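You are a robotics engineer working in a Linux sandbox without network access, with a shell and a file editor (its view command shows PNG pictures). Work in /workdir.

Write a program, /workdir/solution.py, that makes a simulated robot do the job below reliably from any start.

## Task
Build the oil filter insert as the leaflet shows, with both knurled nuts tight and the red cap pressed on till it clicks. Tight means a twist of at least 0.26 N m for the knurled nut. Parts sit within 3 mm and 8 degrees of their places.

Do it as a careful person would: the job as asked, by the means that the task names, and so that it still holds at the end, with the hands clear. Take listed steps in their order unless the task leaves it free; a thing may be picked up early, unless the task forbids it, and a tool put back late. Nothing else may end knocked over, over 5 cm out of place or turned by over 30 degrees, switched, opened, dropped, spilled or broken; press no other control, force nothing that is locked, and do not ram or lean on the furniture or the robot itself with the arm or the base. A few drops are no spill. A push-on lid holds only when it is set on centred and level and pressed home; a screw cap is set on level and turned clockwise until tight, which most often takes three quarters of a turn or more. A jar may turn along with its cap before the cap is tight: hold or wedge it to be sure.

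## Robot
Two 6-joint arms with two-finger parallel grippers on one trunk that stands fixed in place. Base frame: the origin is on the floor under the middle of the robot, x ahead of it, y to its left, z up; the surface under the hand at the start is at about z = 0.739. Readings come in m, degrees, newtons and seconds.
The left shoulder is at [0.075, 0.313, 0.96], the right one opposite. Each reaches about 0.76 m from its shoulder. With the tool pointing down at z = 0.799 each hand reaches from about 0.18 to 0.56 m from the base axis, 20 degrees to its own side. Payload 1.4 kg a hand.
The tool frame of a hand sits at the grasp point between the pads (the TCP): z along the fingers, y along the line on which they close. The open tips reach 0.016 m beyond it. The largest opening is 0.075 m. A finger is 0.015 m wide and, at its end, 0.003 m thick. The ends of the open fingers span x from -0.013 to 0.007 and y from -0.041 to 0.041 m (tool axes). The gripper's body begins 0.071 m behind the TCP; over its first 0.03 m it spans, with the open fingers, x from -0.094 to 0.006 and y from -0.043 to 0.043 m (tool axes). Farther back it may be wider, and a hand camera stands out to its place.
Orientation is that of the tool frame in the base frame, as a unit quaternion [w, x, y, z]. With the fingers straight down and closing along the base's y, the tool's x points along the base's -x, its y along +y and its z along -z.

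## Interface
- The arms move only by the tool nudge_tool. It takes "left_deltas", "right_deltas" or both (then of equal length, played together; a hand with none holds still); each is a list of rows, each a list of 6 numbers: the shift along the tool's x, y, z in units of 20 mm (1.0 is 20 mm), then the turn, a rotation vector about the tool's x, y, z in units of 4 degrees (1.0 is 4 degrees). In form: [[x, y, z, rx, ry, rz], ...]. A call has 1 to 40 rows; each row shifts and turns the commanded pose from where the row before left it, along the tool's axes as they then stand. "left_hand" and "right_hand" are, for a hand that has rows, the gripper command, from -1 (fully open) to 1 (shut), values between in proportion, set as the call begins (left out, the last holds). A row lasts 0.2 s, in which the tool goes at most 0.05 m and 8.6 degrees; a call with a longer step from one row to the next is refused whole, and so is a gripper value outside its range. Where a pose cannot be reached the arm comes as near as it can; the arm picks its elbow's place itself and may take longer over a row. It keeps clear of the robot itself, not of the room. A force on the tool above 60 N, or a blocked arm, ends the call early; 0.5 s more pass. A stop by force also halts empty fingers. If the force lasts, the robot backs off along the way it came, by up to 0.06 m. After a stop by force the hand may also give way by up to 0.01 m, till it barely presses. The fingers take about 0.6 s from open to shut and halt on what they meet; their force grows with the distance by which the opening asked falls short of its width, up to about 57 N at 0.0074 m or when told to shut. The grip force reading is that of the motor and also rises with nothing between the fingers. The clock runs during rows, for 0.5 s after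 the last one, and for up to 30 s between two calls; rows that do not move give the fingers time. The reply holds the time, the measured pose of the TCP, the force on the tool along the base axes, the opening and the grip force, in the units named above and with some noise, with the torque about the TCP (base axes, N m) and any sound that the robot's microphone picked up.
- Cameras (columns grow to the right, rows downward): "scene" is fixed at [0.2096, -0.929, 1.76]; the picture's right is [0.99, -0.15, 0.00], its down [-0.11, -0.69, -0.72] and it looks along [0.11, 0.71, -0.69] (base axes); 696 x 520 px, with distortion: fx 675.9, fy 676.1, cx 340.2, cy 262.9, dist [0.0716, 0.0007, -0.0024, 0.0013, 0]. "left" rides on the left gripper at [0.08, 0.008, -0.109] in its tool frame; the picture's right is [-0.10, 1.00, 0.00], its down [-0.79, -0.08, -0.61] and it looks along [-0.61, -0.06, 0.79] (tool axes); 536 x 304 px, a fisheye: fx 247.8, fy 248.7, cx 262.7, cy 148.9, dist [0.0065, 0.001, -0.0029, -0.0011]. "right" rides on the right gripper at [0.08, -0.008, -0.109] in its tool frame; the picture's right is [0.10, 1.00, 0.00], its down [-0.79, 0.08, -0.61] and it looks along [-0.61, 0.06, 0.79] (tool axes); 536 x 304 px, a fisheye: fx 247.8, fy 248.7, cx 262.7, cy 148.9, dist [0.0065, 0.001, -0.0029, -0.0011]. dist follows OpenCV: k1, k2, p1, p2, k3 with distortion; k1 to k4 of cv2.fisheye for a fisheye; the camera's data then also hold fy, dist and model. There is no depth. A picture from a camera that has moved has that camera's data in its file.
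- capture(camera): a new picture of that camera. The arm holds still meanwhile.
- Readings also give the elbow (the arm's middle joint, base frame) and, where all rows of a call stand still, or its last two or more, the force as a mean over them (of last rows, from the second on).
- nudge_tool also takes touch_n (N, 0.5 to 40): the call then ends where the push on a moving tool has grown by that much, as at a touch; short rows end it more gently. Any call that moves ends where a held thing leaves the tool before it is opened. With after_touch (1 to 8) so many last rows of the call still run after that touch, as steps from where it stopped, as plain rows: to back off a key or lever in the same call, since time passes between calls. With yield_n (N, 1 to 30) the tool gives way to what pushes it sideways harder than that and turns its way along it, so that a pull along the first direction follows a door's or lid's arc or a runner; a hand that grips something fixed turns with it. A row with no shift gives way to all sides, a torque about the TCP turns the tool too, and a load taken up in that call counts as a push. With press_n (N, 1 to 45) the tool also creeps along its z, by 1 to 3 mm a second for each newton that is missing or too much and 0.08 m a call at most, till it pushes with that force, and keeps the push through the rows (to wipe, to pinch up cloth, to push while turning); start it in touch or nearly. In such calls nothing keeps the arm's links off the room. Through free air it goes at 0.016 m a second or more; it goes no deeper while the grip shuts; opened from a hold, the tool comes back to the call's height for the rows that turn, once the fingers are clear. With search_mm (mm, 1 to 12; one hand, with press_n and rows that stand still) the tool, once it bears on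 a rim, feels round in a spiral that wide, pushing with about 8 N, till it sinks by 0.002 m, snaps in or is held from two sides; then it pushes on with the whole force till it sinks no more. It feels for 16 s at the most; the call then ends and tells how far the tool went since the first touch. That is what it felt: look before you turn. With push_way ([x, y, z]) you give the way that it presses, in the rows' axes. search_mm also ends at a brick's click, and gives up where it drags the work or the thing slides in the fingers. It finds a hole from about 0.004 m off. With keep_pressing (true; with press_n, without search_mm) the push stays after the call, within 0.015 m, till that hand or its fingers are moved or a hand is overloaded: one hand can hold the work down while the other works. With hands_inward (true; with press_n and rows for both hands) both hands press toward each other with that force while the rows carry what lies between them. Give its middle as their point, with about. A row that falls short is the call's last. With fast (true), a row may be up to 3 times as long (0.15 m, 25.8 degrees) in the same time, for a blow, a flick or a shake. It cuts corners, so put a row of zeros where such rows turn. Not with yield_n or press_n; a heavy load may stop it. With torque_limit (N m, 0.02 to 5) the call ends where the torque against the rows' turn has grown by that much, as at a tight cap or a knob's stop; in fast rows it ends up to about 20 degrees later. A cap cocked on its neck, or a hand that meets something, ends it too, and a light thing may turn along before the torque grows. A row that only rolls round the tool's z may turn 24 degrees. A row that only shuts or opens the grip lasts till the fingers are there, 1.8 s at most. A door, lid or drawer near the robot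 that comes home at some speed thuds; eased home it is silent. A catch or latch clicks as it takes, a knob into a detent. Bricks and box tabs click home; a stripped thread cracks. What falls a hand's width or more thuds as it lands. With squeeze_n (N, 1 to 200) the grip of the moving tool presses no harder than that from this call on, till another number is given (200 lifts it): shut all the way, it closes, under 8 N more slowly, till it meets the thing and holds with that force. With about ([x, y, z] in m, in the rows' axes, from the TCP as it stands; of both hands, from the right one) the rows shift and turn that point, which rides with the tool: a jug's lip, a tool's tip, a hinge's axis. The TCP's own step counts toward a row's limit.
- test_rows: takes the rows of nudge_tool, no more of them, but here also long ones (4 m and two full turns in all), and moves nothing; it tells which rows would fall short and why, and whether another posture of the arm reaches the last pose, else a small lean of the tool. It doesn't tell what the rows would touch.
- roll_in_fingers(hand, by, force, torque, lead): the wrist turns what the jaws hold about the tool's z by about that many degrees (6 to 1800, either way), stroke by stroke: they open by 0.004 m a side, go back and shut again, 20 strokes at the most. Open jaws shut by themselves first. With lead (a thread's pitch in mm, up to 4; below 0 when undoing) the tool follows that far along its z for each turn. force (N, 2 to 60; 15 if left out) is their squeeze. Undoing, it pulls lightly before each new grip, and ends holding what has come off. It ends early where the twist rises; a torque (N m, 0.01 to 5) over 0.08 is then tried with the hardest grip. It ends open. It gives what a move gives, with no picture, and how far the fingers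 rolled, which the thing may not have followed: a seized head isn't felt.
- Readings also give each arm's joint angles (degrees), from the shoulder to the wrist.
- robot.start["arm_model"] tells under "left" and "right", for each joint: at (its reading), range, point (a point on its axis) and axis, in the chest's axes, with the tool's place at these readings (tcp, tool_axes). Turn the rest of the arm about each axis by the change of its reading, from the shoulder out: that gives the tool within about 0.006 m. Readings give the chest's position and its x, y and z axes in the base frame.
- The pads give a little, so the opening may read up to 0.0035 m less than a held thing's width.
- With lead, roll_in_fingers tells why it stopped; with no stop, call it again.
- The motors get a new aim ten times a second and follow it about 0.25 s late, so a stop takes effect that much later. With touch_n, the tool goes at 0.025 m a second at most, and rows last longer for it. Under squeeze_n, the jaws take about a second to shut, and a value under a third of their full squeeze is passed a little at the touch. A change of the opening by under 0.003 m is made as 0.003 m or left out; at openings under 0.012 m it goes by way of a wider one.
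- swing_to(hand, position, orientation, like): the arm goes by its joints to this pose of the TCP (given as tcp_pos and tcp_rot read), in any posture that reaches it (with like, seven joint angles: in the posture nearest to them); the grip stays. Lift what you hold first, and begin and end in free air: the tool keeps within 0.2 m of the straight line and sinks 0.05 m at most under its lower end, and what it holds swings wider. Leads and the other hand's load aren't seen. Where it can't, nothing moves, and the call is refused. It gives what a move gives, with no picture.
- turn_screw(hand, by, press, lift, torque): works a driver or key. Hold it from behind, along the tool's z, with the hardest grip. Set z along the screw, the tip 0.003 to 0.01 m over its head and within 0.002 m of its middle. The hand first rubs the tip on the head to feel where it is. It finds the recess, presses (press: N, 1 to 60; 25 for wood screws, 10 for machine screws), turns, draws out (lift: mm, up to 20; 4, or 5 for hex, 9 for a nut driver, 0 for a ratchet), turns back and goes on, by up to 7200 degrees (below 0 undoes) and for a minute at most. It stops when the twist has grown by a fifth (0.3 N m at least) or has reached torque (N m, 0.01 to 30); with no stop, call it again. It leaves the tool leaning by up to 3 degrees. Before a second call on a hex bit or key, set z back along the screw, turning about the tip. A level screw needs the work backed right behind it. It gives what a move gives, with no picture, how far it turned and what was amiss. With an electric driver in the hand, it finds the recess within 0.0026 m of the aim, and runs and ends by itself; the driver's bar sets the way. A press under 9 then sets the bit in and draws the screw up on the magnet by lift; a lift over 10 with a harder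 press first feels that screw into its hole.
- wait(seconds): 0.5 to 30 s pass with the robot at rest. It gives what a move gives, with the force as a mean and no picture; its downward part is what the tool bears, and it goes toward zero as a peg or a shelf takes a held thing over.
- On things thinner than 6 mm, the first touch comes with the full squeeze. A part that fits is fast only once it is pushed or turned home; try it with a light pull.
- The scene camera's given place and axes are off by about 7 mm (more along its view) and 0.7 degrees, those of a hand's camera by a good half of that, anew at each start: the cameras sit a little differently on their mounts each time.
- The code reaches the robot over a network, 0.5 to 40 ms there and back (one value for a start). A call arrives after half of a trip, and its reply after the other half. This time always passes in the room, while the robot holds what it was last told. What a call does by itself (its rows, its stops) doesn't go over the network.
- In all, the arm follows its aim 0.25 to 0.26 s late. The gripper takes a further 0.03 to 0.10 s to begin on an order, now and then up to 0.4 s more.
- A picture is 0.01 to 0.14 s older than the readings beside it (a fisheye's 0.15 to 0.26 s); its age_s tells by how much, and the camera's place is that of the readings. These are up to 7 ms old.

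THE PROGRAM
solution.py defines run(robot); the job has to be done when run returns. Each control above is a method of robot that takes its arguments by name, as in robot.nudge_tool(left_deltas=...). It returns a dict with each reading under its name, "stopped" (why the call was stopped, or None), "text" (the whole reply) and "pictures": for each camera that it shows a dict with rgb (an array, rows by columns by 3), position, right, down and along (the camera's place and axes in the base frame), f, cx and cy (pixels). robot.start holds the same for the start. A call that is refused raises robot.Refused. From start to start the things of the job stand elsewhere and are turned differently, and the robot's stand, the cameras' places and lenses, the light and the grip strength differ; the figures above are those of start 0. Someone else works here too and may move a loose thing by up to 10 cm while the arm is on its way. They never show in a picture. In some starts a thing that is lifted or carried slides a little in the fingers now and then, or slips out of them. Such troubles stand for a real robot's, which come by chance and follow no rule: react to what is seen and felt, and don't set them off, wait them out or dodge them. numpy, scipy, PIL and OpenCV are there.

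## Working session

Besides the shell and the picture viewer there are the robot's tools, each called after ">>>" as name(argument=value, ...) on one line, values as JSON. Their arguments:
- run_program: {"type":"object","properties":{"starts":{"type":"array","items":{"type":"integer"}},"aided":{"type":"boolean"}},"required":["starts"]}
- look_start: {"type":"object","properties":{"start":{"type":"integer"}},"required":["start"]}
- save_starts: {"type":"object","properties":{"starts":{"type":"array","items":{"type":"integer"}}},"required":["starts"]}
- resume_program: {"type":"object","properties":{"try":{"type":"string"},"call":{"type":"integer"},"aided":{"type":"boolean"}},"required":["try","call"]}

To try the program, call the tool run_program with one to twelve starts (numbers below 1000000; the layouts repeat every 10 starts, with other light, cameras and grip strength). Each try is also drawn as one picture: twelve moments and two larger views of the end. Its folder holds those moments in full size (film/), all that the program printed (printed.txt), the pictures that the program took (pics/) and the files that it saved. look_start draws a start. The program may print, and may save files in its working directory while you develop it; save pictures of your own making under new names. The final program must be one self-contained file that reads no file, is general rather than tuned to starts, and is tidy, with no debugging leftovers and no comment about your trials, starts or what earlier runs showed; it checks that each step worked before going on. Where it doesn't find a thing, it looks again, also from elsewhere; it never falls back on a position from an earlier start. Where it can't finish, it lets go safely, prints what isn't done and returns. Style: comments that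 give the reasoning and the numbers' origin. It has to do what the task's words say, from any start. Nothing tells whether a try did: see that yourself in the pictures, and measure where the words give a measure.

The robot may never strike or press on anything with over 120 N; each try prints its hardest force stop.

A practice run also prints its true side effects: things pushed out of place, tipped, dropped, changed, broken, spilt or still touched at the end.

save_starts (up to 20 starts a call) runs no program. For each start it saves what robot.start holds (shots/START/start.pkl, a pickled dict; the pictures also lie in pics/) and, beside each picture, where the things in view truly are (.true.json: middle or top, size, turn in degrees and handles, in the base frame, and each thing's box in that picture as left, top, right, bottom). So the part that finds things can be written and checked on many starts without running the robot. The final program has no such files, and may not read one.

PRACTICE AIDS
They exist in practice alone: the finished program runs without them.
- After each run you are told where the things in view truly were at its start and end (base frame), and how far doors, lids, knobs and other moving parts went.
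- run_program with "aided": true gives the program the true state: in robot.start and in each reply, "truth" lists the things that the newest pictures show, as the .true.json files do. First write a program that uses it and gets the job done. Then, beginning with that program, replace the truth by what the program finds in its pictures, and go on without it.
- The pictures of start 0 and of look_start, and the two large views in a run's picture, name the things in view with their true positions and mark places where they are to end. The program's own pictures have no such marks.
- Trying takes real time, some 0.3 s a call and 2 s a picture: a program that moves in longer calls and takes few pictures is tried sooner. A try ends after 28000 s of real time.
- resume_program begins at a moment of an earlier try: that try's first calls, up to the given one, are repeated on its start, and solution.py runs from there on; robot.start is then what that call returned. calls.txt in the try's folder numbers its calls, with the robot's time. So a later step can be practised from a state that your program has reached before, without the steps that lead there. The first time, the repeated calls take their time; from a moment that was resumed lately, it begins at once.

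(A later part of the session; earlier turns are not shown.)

```bash
cd /workdir && cat src/a_basics.py src/c_parts.py
```

```text
"""Builds the oil filter insert: bush, shaft, 8 candles, 2 tubes, top plate, 2 nuts, gear, cap.

The arms' readings are several degrees off, so each arm first calibrates itself on the drilled
base, which is bolted to the bench. All later work is done in the base's frame, here "the world":
origin on the bench under the middle of the base, y along the line of the two tie rods, z up.
Parts are found and measured by laying their known outlines on the edges in the pictures.
The base is too far off for a hand that points straight down, so every grasp leans; a small
planner chooses the hand, its lean and its heading for reach and clearance.
Lengths are in metres and angles in radians, unless a name or a comment says otherwise.
"""
import itertools

import cv2
import numpy as np
from scipy.ndimage import gaussian_filter1d, maximum_filter
from scipy.spatial import ConvexHull
from scipy.spatial.distance import cdist
from scipy.spatial.transform import Rotation

MM = 1e-3
DEG = np.pi / 180
EX, EY, EZ = np.eye(3)
norm = np.linalg.norm


class Trouble(Exception):
    """A step did not work out."""


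# ---------------------------------------------------------------- geometry
# A pose is a 4 x 4 matrix; most helpers also take stacks of them.

def unit(v):
    return v / (norm(v, axis=-1, keepdims=True) + 1e-12)


def turn(axis, angle):
    """Rotation matrices about coordinate axis 0, 1 or 2."""
    angle = np.asarray(angle, float)
    i, j = (axis + 1) % 3, (axis + 2) % 3
    R = np.zeros(angle.shape + (3, 3))
    R[..., axis, axis] = 1
    R[..., i, i] = R[..., j, j] = np.cos(angle)
    R[..., j, i] = np.sin(angle)
    R[..., i, j] = -np.sin(angle)
    return R


def rot_exp(v):
    return cv2.Rodrigues(np.array(v, float))[0]


def rot_log(R):
    return Rotation.from_matrix(R).as_rotvec()


def pose(p=(0, 0, 0), R=np.eye(3)):
    p, R = np.asarray(p, float), np.asarray(R, float)
    T = np.zeros(np.broadcast_shapes(p.shape[:-1], R.shape[:-2]) + (4, 4))
    T[..., :3, :3], T[..., :3, 3], T[..., 3, 3] = R, p, 1
    return T


def inv(T):
    R = np.swapaxes(T[..., :3, :3], -1, -2)
    return pose(-(R @ T[..., :3, 3:])[..., 0], R)


def apply(T, P):
    """Points P (n x 3) carried by each pose of T."""
    return np.asarray(P, float) @ np.swapaxes(T[..., :3, :3], -1, -2) + T[..., None, :3, 3]


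def point(T, p):
    return T[..., :3, :3] @ np.asarray(p, float) + T[..., :3, 3]


def shifted(T, d):
    return pose(T[..., :3, 3] + d, T[..., :3, :3])


def moved(T, d):
    """T shifted by d[:3] and turned about its own origin by the rotation vector d[3:]."""
    return pose(T[:3, 3] + d[:3], rot_exp(d[3:]) @ T[:3, :3])


def offset(A, B):
    """The d for which moved(B, d) is A."""
    return np.r_[A[:3, 3] - B[:3, 3], rot_log(A[:3, :3] @ B[:3, :3].T)]


def upright(p, yaw=0.0):
    return pose(p, turn(2, yaw))


def yaw_of(T):
    return np.arctan2(T[..., 1, 0], T[..., 0, 0])


def lean_of(T):
    return np.arccos(np.clip(T[..., 2, 2], -1, 1))


def wrap(angle, period=2 * np.pi):
    return (angle + period / 2) % period - period / 2


def ring(radius, count, z=0.0, phase=0.0):
    a = phase + np.arange(count) * 2 * np.pi / count
    return np.c_[radius * np.cos(a), radius * np.sin(a), np.full(count, z)]


def grid(*axes):
    return np.stack(np.meshgrid(*axes, indexing="ij"), -1).reshape(-1, len(axes))


def attitude(heading, lean):
    """Tool axes with a level closing line and the fingers leaning from down toward heading."""
    return turn(2, heading) @ turn(1, np.pi - np.asarray(lean))


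# ---------------------------------------------------------------- arm kinematics
# Link lengths and joint ranges are those of robot.start["arm_model"], with the right arm's
# signs. Poses here are relative to the point where the first axis meets the shoulder's level.

SHOULDER, UPPER_ARM, WRIST = 0.02, 0.264, 0.074
FOREARM, TOOL = np.array([-0.06, 0, 0.245]), np.array([0.044, 0, 0.1663])
JOINT_LOW = np.array([-148, -88, 2, -88, 2, -118]) * DEG
JOINT_HIGH = np.array([148, 118, 175, 88, 178, 118]) * DEG
STRETCHED = 22 * DEG  # the elbow is straight at 14 degrees; keep away from that


def chain(q):
    """The tool's pose, and a point on each joint's axis and its direction."""
    R1 = turn(2, q[..., 0])
    R2 = R1 @ turn(1, q[..., 1])
    R3 = R2 @ turn(1, q[..., 2])
    R4 = R3 @ turn(1, q[..., 3])
    R = R4 @ turn(0, q[..., 4] - np.pi / 2) @ turn(2, q[..., 5])
    shoulder = R1[..., 0] * SHOULDER
    elbow = shoulder + R2[..., 2] * UPPER_ARM
    wrist = elbow + R3 @ FOREARM
    hub = wrist + R4[..., 2] * WRIST
    points = np.stack([0 * hub, shoulder, elbow, wrist, hub, hub], -2)
    axes = np.stack([R1[..., 2], R1[..., 1], R1[..., 1], R1[..., 1], R4[..., 0], R[..., 2]], -2)
    return pose(hub + R @ TOOL, R), points, axes


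def joints_for(T):
    """Joint angles with the elbow up; a pose out of reach gives a straight elbow."""
    hub = T[..., :3, 3] - T[..., :3, :3] @ TOOL
    q1 = np.arctan2(hub[..., 1], hub[..., 0])
    M = turn(2, -q1) @ T[..., :3, :3]
    pitch = np.arctan2(M[..., 0, 2], M[..., 2, 2]) % (2 * np.pi)
    q5 = np.arccos(np.clip(M[..., 1, 2], -1, 1))
    N = turn(0, np.pi / 2 - q5) @ turn(1, -pitch) @ M
    x = np.hypot(hub[..., 0], hub[..., 1]) - SHOULDER - WRIST * np.sin(pitch)
    z = hub[..., 2] - WRIST * np.cos(pitch)
    a, b = UPPER_ARM, norm(FOREARM)
    bend = np.arccos(np.clip((x * x + z * z - a * a - b * b) / (2 * a * b), -1, 1))
    q2 = np.arctan2(x, z) - np.arctan2(b * np.sin(bend), a + b * np.cos(bend))
    q3 = bend + np.arctan2(-FOREARM[0], FOREARM[2])
    return np.stack([q1, q2, q3, pitch - q2 - q3, q5, np.arctan2(N[..., 1, 0], N[..., 0, 0])], -1)


def joint_room(q):
    """How far the joint that is nearest to its end still is from it."""
    room = np.minimum(q - JOINT_LOW, JOINT_HIGH - q).min(-1)
    return np.minimum(room, (q[..., 2] - STRETCHED) / 3)


def motion_per_joint(points, axes, at):
    """6 x 6: shift of the point at, and turn, for a unit turn of each joint."""
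    return np.c_[np.cross(axes, at - points), axes].T


def sag_levers(q):
    """For the three pitch joints: how far out from each the weight behind it hangs."""
    T, points, axes = chain(q)
    weight = points[..., 4, :] + 0.06 * T[..., :3, 2]
    levers = np.cross(axes[..., 1:4, :], weight[..., None, :] - points[..., 1:4, :])
    return -levers[..., 2]



# ---------------------------------------------------------------- the kit
# For clearance, what stands on the bench is a set of posts: upright boxes with rounded corners,
# as rows of x, y, yaw, half length, half width, rounding radius and top.

def post(centre, radius, top, half=(0, 0), yaw=0.0):
    return np.array([[centre[0], centre[1], yaw, *half, radius, top]])


def ball_row(a, b, radius, count):
    return np.c_[np.linspace(a, b, count), np.full(count, radius)]


class Shape:
    """A part that is round about its z axis, measured in mm from its lowest point.

    sections are (from z, to z, radius there, radius here), circles are (z, radius) of the rims and
    colour borders that show, bores are (z, radius) of dark holes; more is any further outline.
    face is the height of the edges by which it is searched for, holds are the heights at which
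    the fingers may take it, and period is the turn after which it looks and fits the same.
    """

    def __init__(self, name, sections, circles=(), bores=(), more=(), sides=None,
                 face=0, holds=(), floor=0, period=0, paint=None, close_up=None):
        self.name, self.face, self.holds, self.period = name, face * MM, np.array(holds) * MM, period * DEG
        self.sections, self.floor, self.paint = np.array(sections, float) * MM, floor * MM, paint
        self.sides = self.sections if sides is None else self.sections[list(sides)]
        self.height, self.radius = self.sections[:, 1].max(), self.sections[:, 2:].max()
        edges = [circle_edge(r * MM, z * MM) for z, r in circles]
        edges += [circle_edge(r * MM, z * MM, brighter=1) for z, r in bores]
        self.edges = np.vstack(edges + list(more) + [np.zeros((0, 10))])
        self.close_up = self.edges if close_up is None else np.vstack(close_up)
        self.balls = np.vstack([self.section_balls(*section) for section in self.sections])

    @staticmethod
    def section_balls(low, high, *radii):
        radius, half = max(radii), (high - low) / 2
        if half >= radius:
            return ball_row((low + radius) * EZ, (high - radius) * EZ, radius, int(2 * half / radius))
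        half = max(half, 3 * MM)
        centres = np.vstack([ring(r, int(r / (2 * MM)) + 3, low + half)
                             for r in np.arange(radius - half, 0, -16 * MM)] + [(low + half) * EZ])
        return np.c_[centres, np.full(len(centres), half)]

    def width_at(self, z):
        """What the pads, 8 mm to either side of z, close on."""
        low, high = self.sections[:, :2].T
        return 2 * self.sections[(low < z + 8 * MM) & (high > z - 8 * MM), 2:].max()

    def columns(self, T, grow=0.0):
        low, high, radius = self.sections[:, 0], self.sections[:, 1], self.sections[:, 2:]
        radius = radius.max(1) if grow >= 0 else radius.min(1)
        return np.c_[T[:3, 3] + np.outer(low - grow, T[:3, 2]), np.tile(T[:3, 2], (len(low), 1)),
                     high - low + 2 * grow, radius + grow]

    def posts(self, T):
        axis, rows = T[:3, 2], []
        level = norm(axis[:2])
        for low, high, *radii in self.sections:
            middle, half = point(T, (low + high) / 2 * EZ), (high - low) / 2
            top = middle[2] + half * abs(axis[2]) + max(radii) * level
            # Seen from above, a leaning cylinder is a box whose corners are the rounder the steeper it is.
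            corner = max(radii) * abs(axis[2])
            rows.append(post(middle, corner, top, (half * level, max(radii) - corner),
                             np.arctan2(axis[1], axis[0])))
        return np.vstack(rows)

    def outline(self, view, T, others=()):
        """The edges that show in the view with the thing at T among other columns."""
        eye = point(inv(T), view.eye)
        far, bearing = np.hypot(eye[0], eye[1]) + 1e-9, np.arctan2(eye[1], eye[0])
        edges = [self.close_up if norm(eye) < 0.27 else self.edges]
        for low, high, r0, r1 in self.sides:
            grazing = (r0 + (eye[2] - low) * (r1 - r0) / (high - low)) / far
            for side in (-1, 1) if abs(grazing) < 0.9 else ():
                out = turn(2, bearing + side * np.arccos(grazing))[:, 0]
                edges.append(line_edge(out * r0 + EZ * low, out * r1 + EZ * high, out))
        outline = carried(T, np.vstack(edges))
        hiding = np.vstack([self.columns(T, -0.15 * MM), np.reshape(others, (-1, 8))])
        return outline[view.sees(outline[:, :3], hiding)]

    def tint(self, views, T, others=()):
        """About 1 where the views show the shape's paint, if it has any, with the thing at T."""
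        if self.paint is None:
            return 1.0
        spots, hue = apply(T, self.paint[0]), self.paint[1]
        light = np.vstack([sample(v.light, v.pixels(spots))[v.sees(spots, others)] for v in views] + [np.ones(3)])
        return np.median(np.log(light + DARKNESS) @ hue)


class Block(Shape):
    """A rack: a box on the bench, with its half sides and its top in mm."""

    def __init__(self, name, half, top, period):
        self.half = np.array(half) * MM
        super().__init__(name, [(0, top, min(half), min(half))], more=[box_edge(self.half, top * MM)],
                         sides=[], face=top, period=period)

    def posts(self, T):
        return post(T[:3, 3], 0, self.height, self.half, yaw_of(T))


class Thing:
    """A shape at its pose T; depth is how far it has to rise to come free of what it sits in."""

    def __init__(self, shape, T, depth=0.0):
        self.shape, self.T, self.depth = shape, T, depth

    @property
    def place(self):
        return self.T[:3, 3]


def gear_teeth():
    """24 teeth between the radii of 23 and 27 mm; the first is 4.5 degrees from the square's axis."""
    angles = (15 * np.arange(24)[:, None] + 4.5 + [-4.7, -1.7, 1.7, 4.7]).ravel() * DEG
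    corners = turn(2, angles)[:, :, 0] * np.tile([23, 27, 27, 23], 24)[:, None] * MM + 14 * MM * EZ
    along = unit(np.roll(corners, -1, 0) - corners)
    return np.c_[(np.roll(corners, -1, 0) + corners) / 2, along, np.cross(along, EZ), np.zeros(96)]


# Weights for the logarithms of red, green and blue light: the cap has 7 times as much red as green,
# and the plate's rings a third as much blue as red and green.
RED, YELLOW = np.array([1, -1, 0]) / np.log(7), np.array([0.5, 0.5, -1]) / np.log(3)
DISC_TOP = 40 * MM
PITCH_RADIUS = 60 * MM
STATIONS = ring(PITCH_RADIUS, 10, phase=np.pi / 2)[:, :2]
ROD_PLACES, SOCKETS = STATIONS[[0, 5]], STATIONS[[1, 2, 3, 4, 6, 7, 8, 9]]
BASE = Shape("base", [(8, 40, 78, 78)], circles=[(40, 78)], bores=[(40, 12.5)], sides=[],
             more=[circle_edge(8.5 * MM, DISC_TOP, s, 1) for s in SOCKETS])
BASE_FOOT = Block("base", (90, 90), 8, 90)
ROD = Shape("rod", [(0, 116, 4, 4), (116, 122, 4, 2)], circles=[(122, 2)])
RACK = Block("candle rack", (52.7, 52.7), 24, 90)
HOLDER = Block("shaft holder", (26, 84), 32, 180)
BUSH = Shape("bush", [(0, 2, 10, 12), (2, 17, 12, 12), (17, 29, 18, 17.6)], sides=[1, 2],
             circles=[(2, 12), (17, 18), (29, 17.6)], bores=[(29, 8.4)], face=29, holds=[23], floor=17)
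SHAFT = Shape("shaft", [(0, 26, 7, 7), (26, 32, 12, 12), (32, 106, 9, 9), (106, 138, 7, 7),
                        (138, 151, 6, 6), (151, 161, 2.5, 2.5)], sides=[0, 1, 2, 3],
              circles=[(26, 12), (32, 12), (106, 9), (138, 7)], holds=[50, 70, 92, 122], period=90)
CANDLE = Shape("candle", [(0, 16, 8, 8), (16, 24, 11, 11), (24, 108, 10.5, 10.5), (108, 116, 11, 11),
                          (116, 119, 7, 7), (119, 127, 7, 3)],
               circles=[(16, 11), (24, 11), (108, 11), (116, 11), (116, 7), (127, 3)], holds=[55, 78, 98, 112])
TUBE = Shape("tube", [(0, 100, 8, 8)], circles=[(0, 8), (100, 8)], bores=[(100, 5.2)], holds=[50, 70, 83, 94])
PLATE = Shape("top plate", [(0, 6, 75, 75), (6, 22, 17.5, 17.5)], circles=[(6, 75), (22, 17.5)],
              bores=[(22, 7.6)], sides=[1], face=6, holds=[15], floor=6, period=180,
              more=[circle_edge(7.6 * MM, 6 * MM, s) for s in SOCKETS]
              + [circle_edge(r * MM, 6 * MM, s) for s in ROD_PLACES for r in (4.6, 9.3)],
              paint=(np.vstack([ring(7 * MM, 6, 6 * MM) + [*s, 0] for s in ROD_PLACES]), YELLOW))
NUT = Shape("nut", [(0, 3.5, 8.5, 8.5), (3.5, 16, 13, 12.8)], circles=[(3.5, 13), (16, 12.8)],
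            bores=[(16, 4.2)], sides=[1], face=16, holds=[9])
GEAR_HOLE = box_edge((5.7 * MM, 5.7 * MM), 14 * MM, 1, 0.8 * MM)
GEAR = Shape("gear", [(0, 14, 27, 27)], circles=[(14, 24)], sides=[], face=14, holds=[8], period=90,
             more=[GEAR_HOLE], close_up=[GEAR_HOLE, gear_teeth()])
CAP = Shape("cap", [(0, 13, 9, 9), (13, 15, 9, 7)], circles=[(0, 9), (13, 9)], sides=[0], face=13, holds=[8],
            paint=(ring(5 * MM, 8, 15 * MM), RED))
STOWAGE = {  # what each rack holds: shape, where its foot is, and how deep it sits, in mm
    RACK: [(CANDLE, (x, y, 8), 16) for x in (-28, 28) for y in (-28, 28)],
    HOLDER: [(SHAFT, (0, 0, 6), 26), (TUBE, (0, -58, 32), 23), (TUBE, (0, 58, 32), 23)]}
WEIGHTS = {BUSH: 1.2, SHAFT: 2.4, CANDLE: 0.8, TUBE: 0.9, PLATE: 3.0, NUT: 0.5, GEAR: 1.9, CAP: 0.0}  # newtons
SEATS = [  # in the leaflet's order: shape, place, height of its foot and depth in mm; the far candles first
    Thing(shape, upright([*place, z * MM]), depth * MM) for shape, places, z, depth in [
        (BUSH, [(0, 0)], 23, 17), (SHAFT, [(0, 0)], 26, 26), (CANDLE, SOCKETS[np.argsort(-SOCKETS[:, 0])], 24, 16),
        (TUBE, ROD_PLACES, 40, 122), (PLATE, [(0, 0)], 140, 47), (NUT, ROD_PLACES, 152.3, 9.7),
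        (GEAR, [(0, 0)], 162.5, 24.5), (CAP, [(0, 0)], 178, 9)] for place in places]
```

```bash
cd /workdir && cat src/b_vision.py src/d_hand.py src/e_model.py
```

```text
# ---------------------------------------------------------------- pictures

def sample(image, uv):
    """Bilinear reading of an image at any array of pixel positions."""
    flat = uv.reshape(-1, 2).astype(np.float32)
    rows = np.zeros((-(-max(len(flat), 1) // 512) * 512, 2), np.float32)
    rows[:len(flat)] = flat
    out = cv2.remap(image, rows.reshape(-1, 512, 2), None, cv2.INTER_LINEAR,
                    borderMode=cv2.BORDER_REPLICATE)
    return out.reshape((-1,) + image.shape[2:])[:len(flat)].reshape(uv.shape[:-1] + image.shape[2:])


def given_pose(picture):
    U, _, V = np.linalg.svd(np.array([picture["right"], picture["down"], picture["along"]]).T)
    return pose(picture["position"], U @ V)


class View:
    """A picture with its camera's pose T, and the convex pieces of the hand that block it."""

    def __init__(self, picture, T, blockers=()):
        self.picture, self.T, self.blockers = picture, T, blockers
        self.focus = np.array([picture["f"], picture["fy"]])
        self.middle = np.array([picture["cx"], picture["cy"]])
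        self.dist = np.array(picture["dist"])
        self.size = np.array(picture["rgb"].shape[1::-1])
        self._slopes = None

    @property
    def light(self):
        """Blur spreads light, not grey values: only in linear light does an edge stay in place."""
        return cv2.LUT(np.asarray(self.picture["rgb"], np.uint8), np.float32(np.linspace(0, 1, 256) ** 2.2))

    @property
    def eye(self):
        return self.T[:3, 3]

    def pixels(self, P):
        """Where points show, by the fisheye model of OpenCV."""
        X = (P - self.eye) @ self.T[:3, :3]
        r = np.hypot(X[..., 0], X[..., 1]) + 1e-12
        t = np.arctan2(r, X[..., 2])
        s, k = np.minimum(t * t, 2.0), self.dist
        xy = X[..., :2] * (t * (1 + s * (k[0] + s * (k[1] + s * (k[2] + s * k[3])))) / r)[..., None]
        return xy * self.focus + self.middle

    def pixel_rates(self, P):
        """Pixels of the points, and how they move per metre (n x 2 x 3)."""
        uv = self.pixels(P)
        return uv, np.stack([(self.pixels(P + 1e-5 * e) - uv) * 1e5 for e in np.eye(3)], -1)

    def framed(self, uv, border=2.0):
        inside = ((uv > border) & (uv < self.size - 1 - border)).all(-1)
        return inside & (norm(uv - self.size / 2, axis=-1) < self.size[0] / 2 - border)  # black corners

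    def slopes(self):
        """Relative change of each colour per pixel, across and down (rows x columns x 3 x 2)."""
        if self._slopes is None:
            soft = cv2.GaussianBlur(self.light, (0, 0), 0.8)
            level = cv2.GaussianBlur(self.light, (0, 0), 1.5) + DARKNESS
            self._slopes = [cv2.Sobel(soft, -1, *d, scale=1 / 8) / level for d in ((1, 0), (0, 1))]
        return self._slopes

    def sees(self, P, columns=()):
        """Which points are in the picture and not behind the hand or one of the columns."""
        free = self.framed(self.pixels(P))
        way = self.eye - P
        for planes in self.blockers:
            planes = planes @ inv(self.T)
            start, rate = P @ planes[:, :3].T + planes[:, 3], way @ planes[:, :3].T
            cut = -start / np.where(abs(rate) < 1e-9, 1e-9, rate)
            enter = np.where(rate <= -1e-9, cut, 0).max(1, initial=0)
            free &= enter >= np.where(rate > -1e-9, cut, 1).min(1, initial=1)
        if len(columns):
            free &= ~pierces(P, way, np.asarray(columns)).any(1)
        return free


DARKNESS = 0.012  # linear light below which a picture is mostly grain


def pierces(P, way, columns):
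    """Whether the stretch from P to P + way runs through each column (foot, axis, height, radius)."""
    foot, axis, height, radius = columns[:, :3], columns[:, 3:6], columns[:, 6], columns[:, 7]
    rel = P[:, None] - foot
    z, dz = (rel * axis).sum(-1), way @ axis.T
    dz = np.where(abs(dz) < 1e-9, 1e-9, dz)
    a = (way * way).sum(-1)[:, None] - dz * dz + 1e-12
    b = (rel * way[:, None]).sum(-1) - z * dz
    square = b * b - a * ((rel * rel).sum(-1) - z * z - radius ** 2)
    root = np.sqrt(np.maximum(square, 0))
    enter = np.maximum(np.maximum((-b - root) / a, np.minimum(-z / dz, (height - z) / dz)), 0)
    leave = np.minimum(np.minimum((-b + root) / a, np.maximum(-z / dz, (height - z) / dz)), 1)
    return (square > 0) & (enter < leave)


# An outline is an array with a row for each point on an edge: its place (3), the edge's
# direction (3), the direction out of the thing (3), and whether it is brighter outside (1),
# darker (-1) or may be either (0).

def circle_edge(radius, z, centre=(0, 0), brighter=0, pitch=2 * MM):
    out = ring(1.0, int(np.clip(2 * np.pi * radius / pitch, 12, 90)))
    return np.c_[out * radius + [*centre, z], np.cross(EZ, out), out, np.full(len(out), brighter)]


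def line_edge(a, b, out, brighter=0, pitch=2.5 * MM):
    a, b = np.asarray(a, float), np.asarray(b, float)
    count = int(np.clip(norm(b - a) / pitch, 2, 30))
    t = (np.arange(count)[:, None] + 0.5) / count
    return np.c_[a + t * (b - a), np.tile(np.r_[unit(b - a), out, brighter], (count, 1))]


def box_edge(half, z, brighter=0, pitch=2.5 * MM):
    corners = np.array([[1, 1, 0], [-1, 1, 0], [-1, -1, 0], [1, -1, 0], [1, 1, 0]]) * [*half, 0] + z * EZ
    return np.vstack([line_edge(a, b, np.cross(unit(b - a), EZ), brighter, pitch)
                      for a, b in zip(corners, corners[1:])])


def carried(T, outline):
    R = T[:3, :3].T
    return np.c_[apply(T, outline[:, :3]), outline[:, 3:6] @ R, outline[:, 6:9] @ R, outline[:, 9]]


def carry_columns(T, columns):
    return np.c_[apply(T, columns[:, :3]), columns[:, 3:6] @ T[:3, :3].T, columns[:, 6:]]


def across(view, outline):
    """Pixels of an outline, its outward normals in the picture, and the pixels' rates."""
    uv, rates = view.pixel_rates(outline[:, :3])
    along = unit((rates @ outline[:, 3:6, None])[..., 0])
    normal = np.c_[-along[:, 1], along[:, 0]]
    outward = ((rates @ outline[:, 6:9, None])[..., 0] * normal).sum(1)
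    return uv, normal * np.where(outward < 0, -1, 1)[:, None], rates


def find_edges(view, outline, window):
    """How many pixels outside of each outline point the picture's edge lies, how surely (0 to 1),
    and how many pixels the point moves that way per metre."""
    uv, normal, rates = across(view, outline)
    steps = np.arange(-window - 3, window + 3.01, 0.5)
    line = uv[:, None] + normal[:, None] * steps[:, None]
    beside = (normal[:, ::-1] * [1, -1])[:, None] * 0.8
    profile = sample(view.light, np.array([line - beside, line, line + beside])).mean(0)
    level = profile.mean(1, keepdims=True)
    level = (level + level.mean(2, keepdims=True)) / 2 + DARKNESS
    slope = 2 * gaussian_filter1d(profile / level, 1.5, axis=1, order=1)
    size = np.sqrt((slope ** 2).mean(2))
    peak = (size[:, 1:-1] > size[:, :-2]) & (size[:, 1:-1] >= size[:, 2:])
    peak &= (slope.mean(2)[:, 1:-1] * outline[:, 9:] >= 0) & (abs(steps[1:-1]) <= window)
    # A step of a tenth in brightness gives 0.04 a pixel, which is just above grain and wood figure.
    sure = size[:, 1:-1] ** 2 / (size[:, 1:-1] ** 2 + 0.05 ** 2) * peak
    best = (sure * size[:, 1:-1] ** 0.5 * np.exp(-(steps[1:-1] / window) ** 2)).argmax(1)
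    row = np.arange(len(uv))
    a, b, c = (size[row, best + k] for k in range(3))
    found = steps[best + 1] + 0.25 * np.clip((a - c) / np.minimum(a - 2 * b + c, -1e-9), -2, 2)
    return found, sure[row, best], (normal[:, :, None] * rates).sum(1)


def edge_strength(view, uv, normal, brighter):
    """0 to 1: how clear an edge with this normal the picture has at each pixel position."""
    gx, gy = (sample(s, uv) for s in view.slopes())
    nx, ny = normal[..., :1].astype(np.float32), normal[..., 1:].astype(np.float32)
    slope, cross = gx * nx + gy * ny, gy * nx - gx * ny
    size = np.maximum((slope ** 2 - 2 * cross ** 2).mean(-1), 0)
    return size / (size + 0.07 ** 2) * (slope.mean(-1) * brighter >= 0) * view.framed(uv)


def best_shift(views, outline_of, T, shifts):
    """T moved by the one of the shifts at which its outline meets the most edges."""
    total, count = np.zeros(len(shifts)), 0
    for view in views:
        outline = outline_of(view, T)
        outline = outline[::len(outline) // 120 + 1]
        if len(outline):
            _, normal, _ = across(view, outline)
            uv = view.pixels(outline[:, :3] + shifts[:, None])
            total += edge_strength(view, uv, normal, outline[:, 9]).sum(1)
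            count += len(outline)
    return shifted(T, shifts[total.argmax()]), total.max() / max(count, 1)


class Fit:
    """Lays an outline on the edges in the views, starting at the pose start.

    outline_of(view, T) gives the visible outline; prior is the inverse covariance (6 x 6) of the
    pose about expected. Afterwards T is the pose, support the share of the outline that has an
    edge within a pixel, and H and g are the normal equations of the pictures alone at T.
    """
    PIXEL = 0.45  # neighbouring points err together, so this is about twice their scatter

    def __init__(self, views, outline_of, expected, prior, start=None, windows=(5, 3, 2, 1.5, 1.5)):
        self.T = expected if start is None else start
        self.H, self.g, self.support, self.count = np.zeros((6, 6)), np.zeros(6), 0.0, 0
        for window in windows:
            rows = []
            for view in views:
                outline = outline_of(view, self.T)
                if len(outline):
                    found, sure, rate = find_edges(view, outline, window)
                    rows.append(np.c_[found, sure, rate, np.cross(outline[:, :3] - self.T[:3, 3], rate)])
            if not rows:
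                return
            rows = np.vstack(rows)
            found, sure, J = rows[:, 0], rows[:, 1], rows[:, 2:]
            pull, step = prior @ offset(expected, self.T), np.zeros(6)
            for scale in np.linspace(0.8, 0.4, 5) * window:
                weight = sure / (1 + ((found - J @ step) / scale) ** 2) ** 2 / self.PIXEL ** 2
                self.H = J.T @ (J * weight[:, None])
                step = np.linalg.solve(self.H + prior, J.T @ (weight * found) + pull)
            self.T = moved(self.T, step)
            left = found - J @ step
            self.g = J.T @ (weight * left)
            self.count, self.support = len(left), float((sure * (abs(left) < 1)).mean())
        self.spread = np.sqrt(np.diag(np.linalg.inv(self.H + prior)))


def belief(shift, tilt, R=np.eye(3)):
    """Inverse covariance of a pose from its spreads along and about the axes R."""
    P = np.zeros((6, 6))
    P[:3, :3] = R / np.broadcast_to(shift, 3) ** 2 @ R.T
    P[3:, 3:] = R / np.broadcast_to(tilt, 3) ** 2 @ R.T
    return P


class Chart:
    """The views laid flat on the level plane at height z and averaged.

    Only what lies at that height falls on the same spot in all of them. An edge is kept as a
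    complex number with twice its normal's angle, so that it adds up whichever side is brighter.
    """
    STEP, BLOCK = 1.25 * MM, 4  # a pixel covers 1.4 mm of the bench from 0.35 m

    def __init__(self, views, low, high, z, columns=()):
        axes = [np.arange(a, b, self.STEP * self.BLOCK) for a, b in zip(low, high)]
        self.corner = np.array(low) - self.STEP * (self.BLOCK - 1) / 2
        spots = grid(*axes, [z])
        fine = lambda a: cv2.resize(a.reshape(*map(len, axes), -1).astype(np.float32), None,
                                    fx=self.BLOCK, fy=self.BLOCK)
        self.edges, self.colour, total = 0j, 0.0, 0.5  # a spot that only one view shows counts for less
        for view in views:
            way = view.eye - spots
            weight = fine(view.sees(spots, columns) * np.clip(way[:, 2] * 0.4 ** 3 / norm(way, axis=1) ** 4, 0, 2))
            flat = np.log(cv2.GaussianBlur(sample(view.light, fine(view.pixels(spots))), (0, 0), 0.6) + DARKNESS)
            slope = (cv2.Scharr(flat, -1, 0, 1) + 1j * cv2.Scharr(flat, -1, 1, 0)) / 32
            edge = (slope * slope).mean(2)
            self.edges += weight * edge / (abs(edge) + 0.08 ** 2)
            self.colour += weight[..., None] * flat
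            total += weight
        self.edges /= total
        self.colour /= total[..., None]

    def matches(self, outline, yaws, count, paint=None):
        """The upright poses on the bench at which a level outline meets the most edges.

        paint is (spots, hue): at these spots, the logarithms of the colour times hue should make 1.
        """
        outline = outline[::len(outline) // 150 + 1]
        pad = int(norm(outline[:, :2], axis=1).max() / self.STEP) + 2
        spots, hue = paint or (np.zeros((1, 3)), np.zeros(3))
        edges, tint = np.pad(self.edges, pad), np.pad(np.clip(self.colour @ hue, 0, 1), pad)
        rows, columns = self.edges.shape

        def mean_at(field, points, weights):
            cells = pad + np.round(points[:, :2] / self.STEP).astype(int)
            return sum(field[i:i + rows, j:j + columns] * weight
                       for (i, j), weight in zip(cells, weights.tolist())).real / len(cells)

        best, best_yaw = np.zeros((2, rows, columns))
        for yaw in yaws:
            turned = carried(upright((0, 0, 0), yaw), outline)
            score = mean_at(edges, turned, (turned[:, 6] - 1j * turned[:, 7]) ** 2)
            score += mean_at(tint, spots @ turn(2, yaw).T, np.ones(len(spots)))
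            best_yaw[score > best] = yaw
            best = np.maximum(best, score)
        cells = np.argwhere(best == maximum_filter(best, 2 * max(pad // 2, 6) + 1))
        cells = cells[np.argsort(-best[tuple(cells.T)])[:count]]
        return [upright([*(self.corner + cell * self.STEP), 0], best_yaw[tuple(cell)]) for cell in cells]


# ---------------------------------------------------------------- the hand
# Tool frame, mm. The spans are those of the robot's description; the fingers' taper, the
# camera's stalk and the motor were measured in pictures of one hand taken by the other.

OPEN = 75 * MM
FINGER = np.array([  # corners of one finger: x, thickness from the pad outward, z
    [4, 0, 16], [-3, -0.6, 16], [4, 2, 16], [-3, 2, 16], [7, 0, 8], [7, 3, 8], [7, 23, -54],
    [7, 23, -66], [7, 3, -66], [-90, 3, -66], [-90, 23, -66], [-90, 3, -60], [-90, 23, -60]]) * MM
BODY = grid([-94, 7], [-43, 43], [-60, -125]) * MM
FINGER_EDGES = np.array([  # the edges of a finger that the hand's camera sees against the room
    [[7, 2.4, 11], [7, 5.9, -8]], [[7, 6.6, -14], [7, 15.1, -34]], [[-8, -0.6, 9], [-52, 2.6, -36]]]) * MM


def hand_blockers(width, camera):
    """Fingers and body as convex pieces (rows of plane equations) in the camera's frame."""
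    pieces = [(FINGER + EY * width / 2) * [1, side, 1] for side in (-1, 1)] + [BODY]
    planes = [ConvexHull(apply(inv(camera), corners)).equations for corners in pieces]
    return [np.unique(p.round(6), axis=0) - [0, 0, 0, 0.5 * MM] for p in planes]


def finger_outline(width):
    edges = []
    for side in (-1, 1):
        for (a, b), out in zip(FINGER_EDGES, (1, 1, -1)):
            a, b = ((p + EY * width / 2) * [1, side, 1] for p in (a, b))
            edges.append(line_edge(a, b, EY * side * out, 1, 1.5 * MM))
    return np.vstack(edges)


# For clearance the hand is a set of balls: rows of x, y, z and radius.
FINGER_BALLS = np.vstack([  # z, thickness there, and the x of both edges
    ball_row([front - t / 2, t / 2, z], [back + t / 2, t / 2, z], t / 2, count)
    for z, t, front, back, count in [
        (14.5, 3, 5, -4, 2), (9, 3.2, 7, -9, 3), (2, 4.4, 7, -16, 4), (-6, 5.8, 7, -24, 5),
        (-15, 7.5, 7, -33, 5), (-25, 11, 7, -43, 5), (-36, 16, 7, -56, 5), (-52, 23, 7, -95, 7)]]) * MM
BODY_BALLS = np.vstack(
    [ball_row([1, -38, z], [1, 38, z], 6, 7) for z in (-70, -95)]                    # the rail's edges
    + [ball_row([x, -28, -84], [x, 28, -84], 18, 3) for x in (-15, -46, -78)]        # the rail
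    + [ball_row([-44, 0, -120], [-44, 0, -170], 38, 3),                              # the motors
       ball_row([0, 0, -122], [66, 0, -122], 10, 6),                                 # the stalk
       ball_row([88, -9, -120], [88, 9, -120], 17, 3)]) * MM                         # the camera


def hand_balls(width):
    finger = FINGER_BALLS + [0, width / 2, 0, 0]
    return np.vstack([finger, finger * [1, -1, 1, 1], BODY_BALLS])

# ---------------------------------------------------------------- calibration

class ArmModel:
    """Where an arm's tool and camera truly are in the world, given its joint readings.

    Unknown are the arm's stand (6), the zero of each joint (6), the camera's place on the tool (6)
    and the sag of the pitch joints (3). They are fitted to sightings of the base and the fingers.
    """
    SPREAD = np.r_[[60 * MM] * 2, 12 * MM, [0.5 * DEG] * 2, 6 * DEG, [3 * DEG] * 6,
                   [5 * MM] * 3, [0.6 * DEG] * 3, [1.5 * DEG] * 3]
    PLAY = 0.07 * DEG  # what stays unexplained at each joint, from one posture to the next

    def __init__(self, stand, mount):
        self.given_stand, self.given_mount = stand, mount
        self.x, self.sightings, self.fingers = np.zeros(21), [], []
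        self.trim, self.trim_at = np.zeros(6), np.zeros(6)
        self.solve()

    def bend(self, q):
        """True joint angles less their readings. The trim only holds near where it was seen."""
        bend = self.x[6:12] + self.trim * np.exp(-((q - self.trim_at) ** 2).sum(-1, keepdims=True)
                                                 / (12 * DEG) ** 2)
        bend[..., 1:4] += self.x[18:] * sag_levers(q)
        return bend

    def links(self, q):
        T, points, axes = chain(q + self.bend(q))
        return self.stand @ T, apply(self.stand, points), axes @ self.stand[:3, :3].T

    def tool(self, q):
        return self.links(q)[0]

    def camera(self, q):
        return self.tool(q) @ self.mount

    def joints(self, T):
        """The readings at which the tool is at T, and the room that the joints then have."""
        true = joints_for(inv(self.stand) @ T)
        q = true - self.bend(true - self.x[6:12])
        return q, np.minimum(joint_room(q), (true[..., 2] - STRETCHED) / 3)

    def rates(self, q):
        """How the base would seem to move with each unknown (6 x 21), and the covariance of
        that motion which comes from the joints' play."""
        T, points, axes = self.links(q)
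        joints = motion_per_joint(points, axes, 0)
        frames = ((np.eye(3), self.stand[:3, 3]), (T[:3, :3], point(T, self.mount[:3, 3])))
        stand, mount = (np.c_[np.vstack([R, 0 * R]), motion_per_joint(at, R.T, 0)] for R, at in frames)
        J = np.c_[stand, joints, mount, joints[:, 1:4] * sag_levers(q)]
        return J, joints @ joints.T * self.PLAY ** 2

    def base_belief(self, q):
        J, play = self.rates(q)
        return np.linalg.inv(J @ self.covariance @ J.T + 2 * play + np.eye(6) * 1e-8)

    def news(self, q):
        """How much a sighting of the base from q would tell."""
        J, play = self.rates(q)
        play += np.eye(6) * 1e-7
        return np.linalg.slogdet(J @ self.covariance @ J.T + play)[1] - np.linalg.slogdet(play)[1]

    def add_base(self, q, camera, fit):
        self.sightings.append((q, inv(camera) @ fit.T, fit.H, fit.g))
        self.solve()

    def add_fingers(self, camera, fit):
        self.fingers.append((inv(camera) @ fit.T, fit.H, fit.g))
        self.solve()

    def solve(self):
        self.trim = np.zeros(6)
        for _ in range(3):
            self.stand = moved(self.given_stand, self.x[:6])
            self.mount = moved(self.given_mount, self.x[12:18])
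            A = np.diag(self.SPREAD ** -2)
            b = A @ self.x
            for seen, H, g in self.fingers:
                J = np.c_[np.zeros((6, 12)), np.eye(6), np.zeros((6, 3))]
                J[:3, 15:18] = np.cross(np.eye(3), -self.mount[:3, 3]).T
                soft = np.linalg.inv(np.eye(6) + H @ FINGER_DOUBT)
                A += J.T @ soft @ H @ J
                b += J.T @ soft @ (H @ offset(self.mount @ seen, np.eye(4)) + g)
            for q, seen, H, g in self.sightings:
                J, play = self.rates(q)
                soft = np.linalg.inv(np.eye(6) + H @ play)
                pull = soft @ (H @ offset(self.camera(q) @ seen, np.eye(4)) + g)
                A += J.T @ soft @ H @ J
                b += J.T @ pull
            self.covariance = np.linalg.inv(A)
            self.x = self.x - self.covariance @ b
        if self.sightings:
            self.trim, self.trim_at = -self.PLAY ** 2 * J[:, 6:12].T @ pull, q


FINGER_DOUBT = np.diag(np.r_[0.3 * MM, 0.2 * MM, 0.7 * MM, [0.25 * DEG] * 3] ** 2)


def coarse_base(view, reach):
    """The base's rough pose, at most reach from the world's origin, by its nine dark holes."""
    holes = np.c_[np.vstack([SOCKETS, [0, 0]]), np.full(9, DISC_TOP)]
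    radii = np.array([0, 1, 1, 1, 1]) * np.r_[[12.5] * 8, 20][:, None] * MM
    spots = holes[:, None] + radii[..., None] * ring(1.0, 4)[[0, 0, 1, 2, 3]]
    side = np.arange(-reach, reach + MM, 3 * MM)
    shifts = grid(side, side, [0.0])
    grey = cv2.GaussianBlur(view.light.mean(2), (0, 0), 1.2) + DARKNESS
    best = (-np.inf, None)
    for yaw, nearer in itertools.product(np.arange(-15, 16, 5) * DEG, (-0.08, 0, 0.08)):
        T = upright(nearer * view.eye, yaw)
        light = sample(grey, view.pixels(apply(T, spots) + shifts[:, None, None]))
        score = np.clip(1 - light[..., 0] / np.sort(light[..., 1:])[..., 1], -0.5, 1).mean(1)
        if score.max() > best[0]:
            best = (score.max(), shifted(T, shifts[score.argmax()]))
    return best[1]
```

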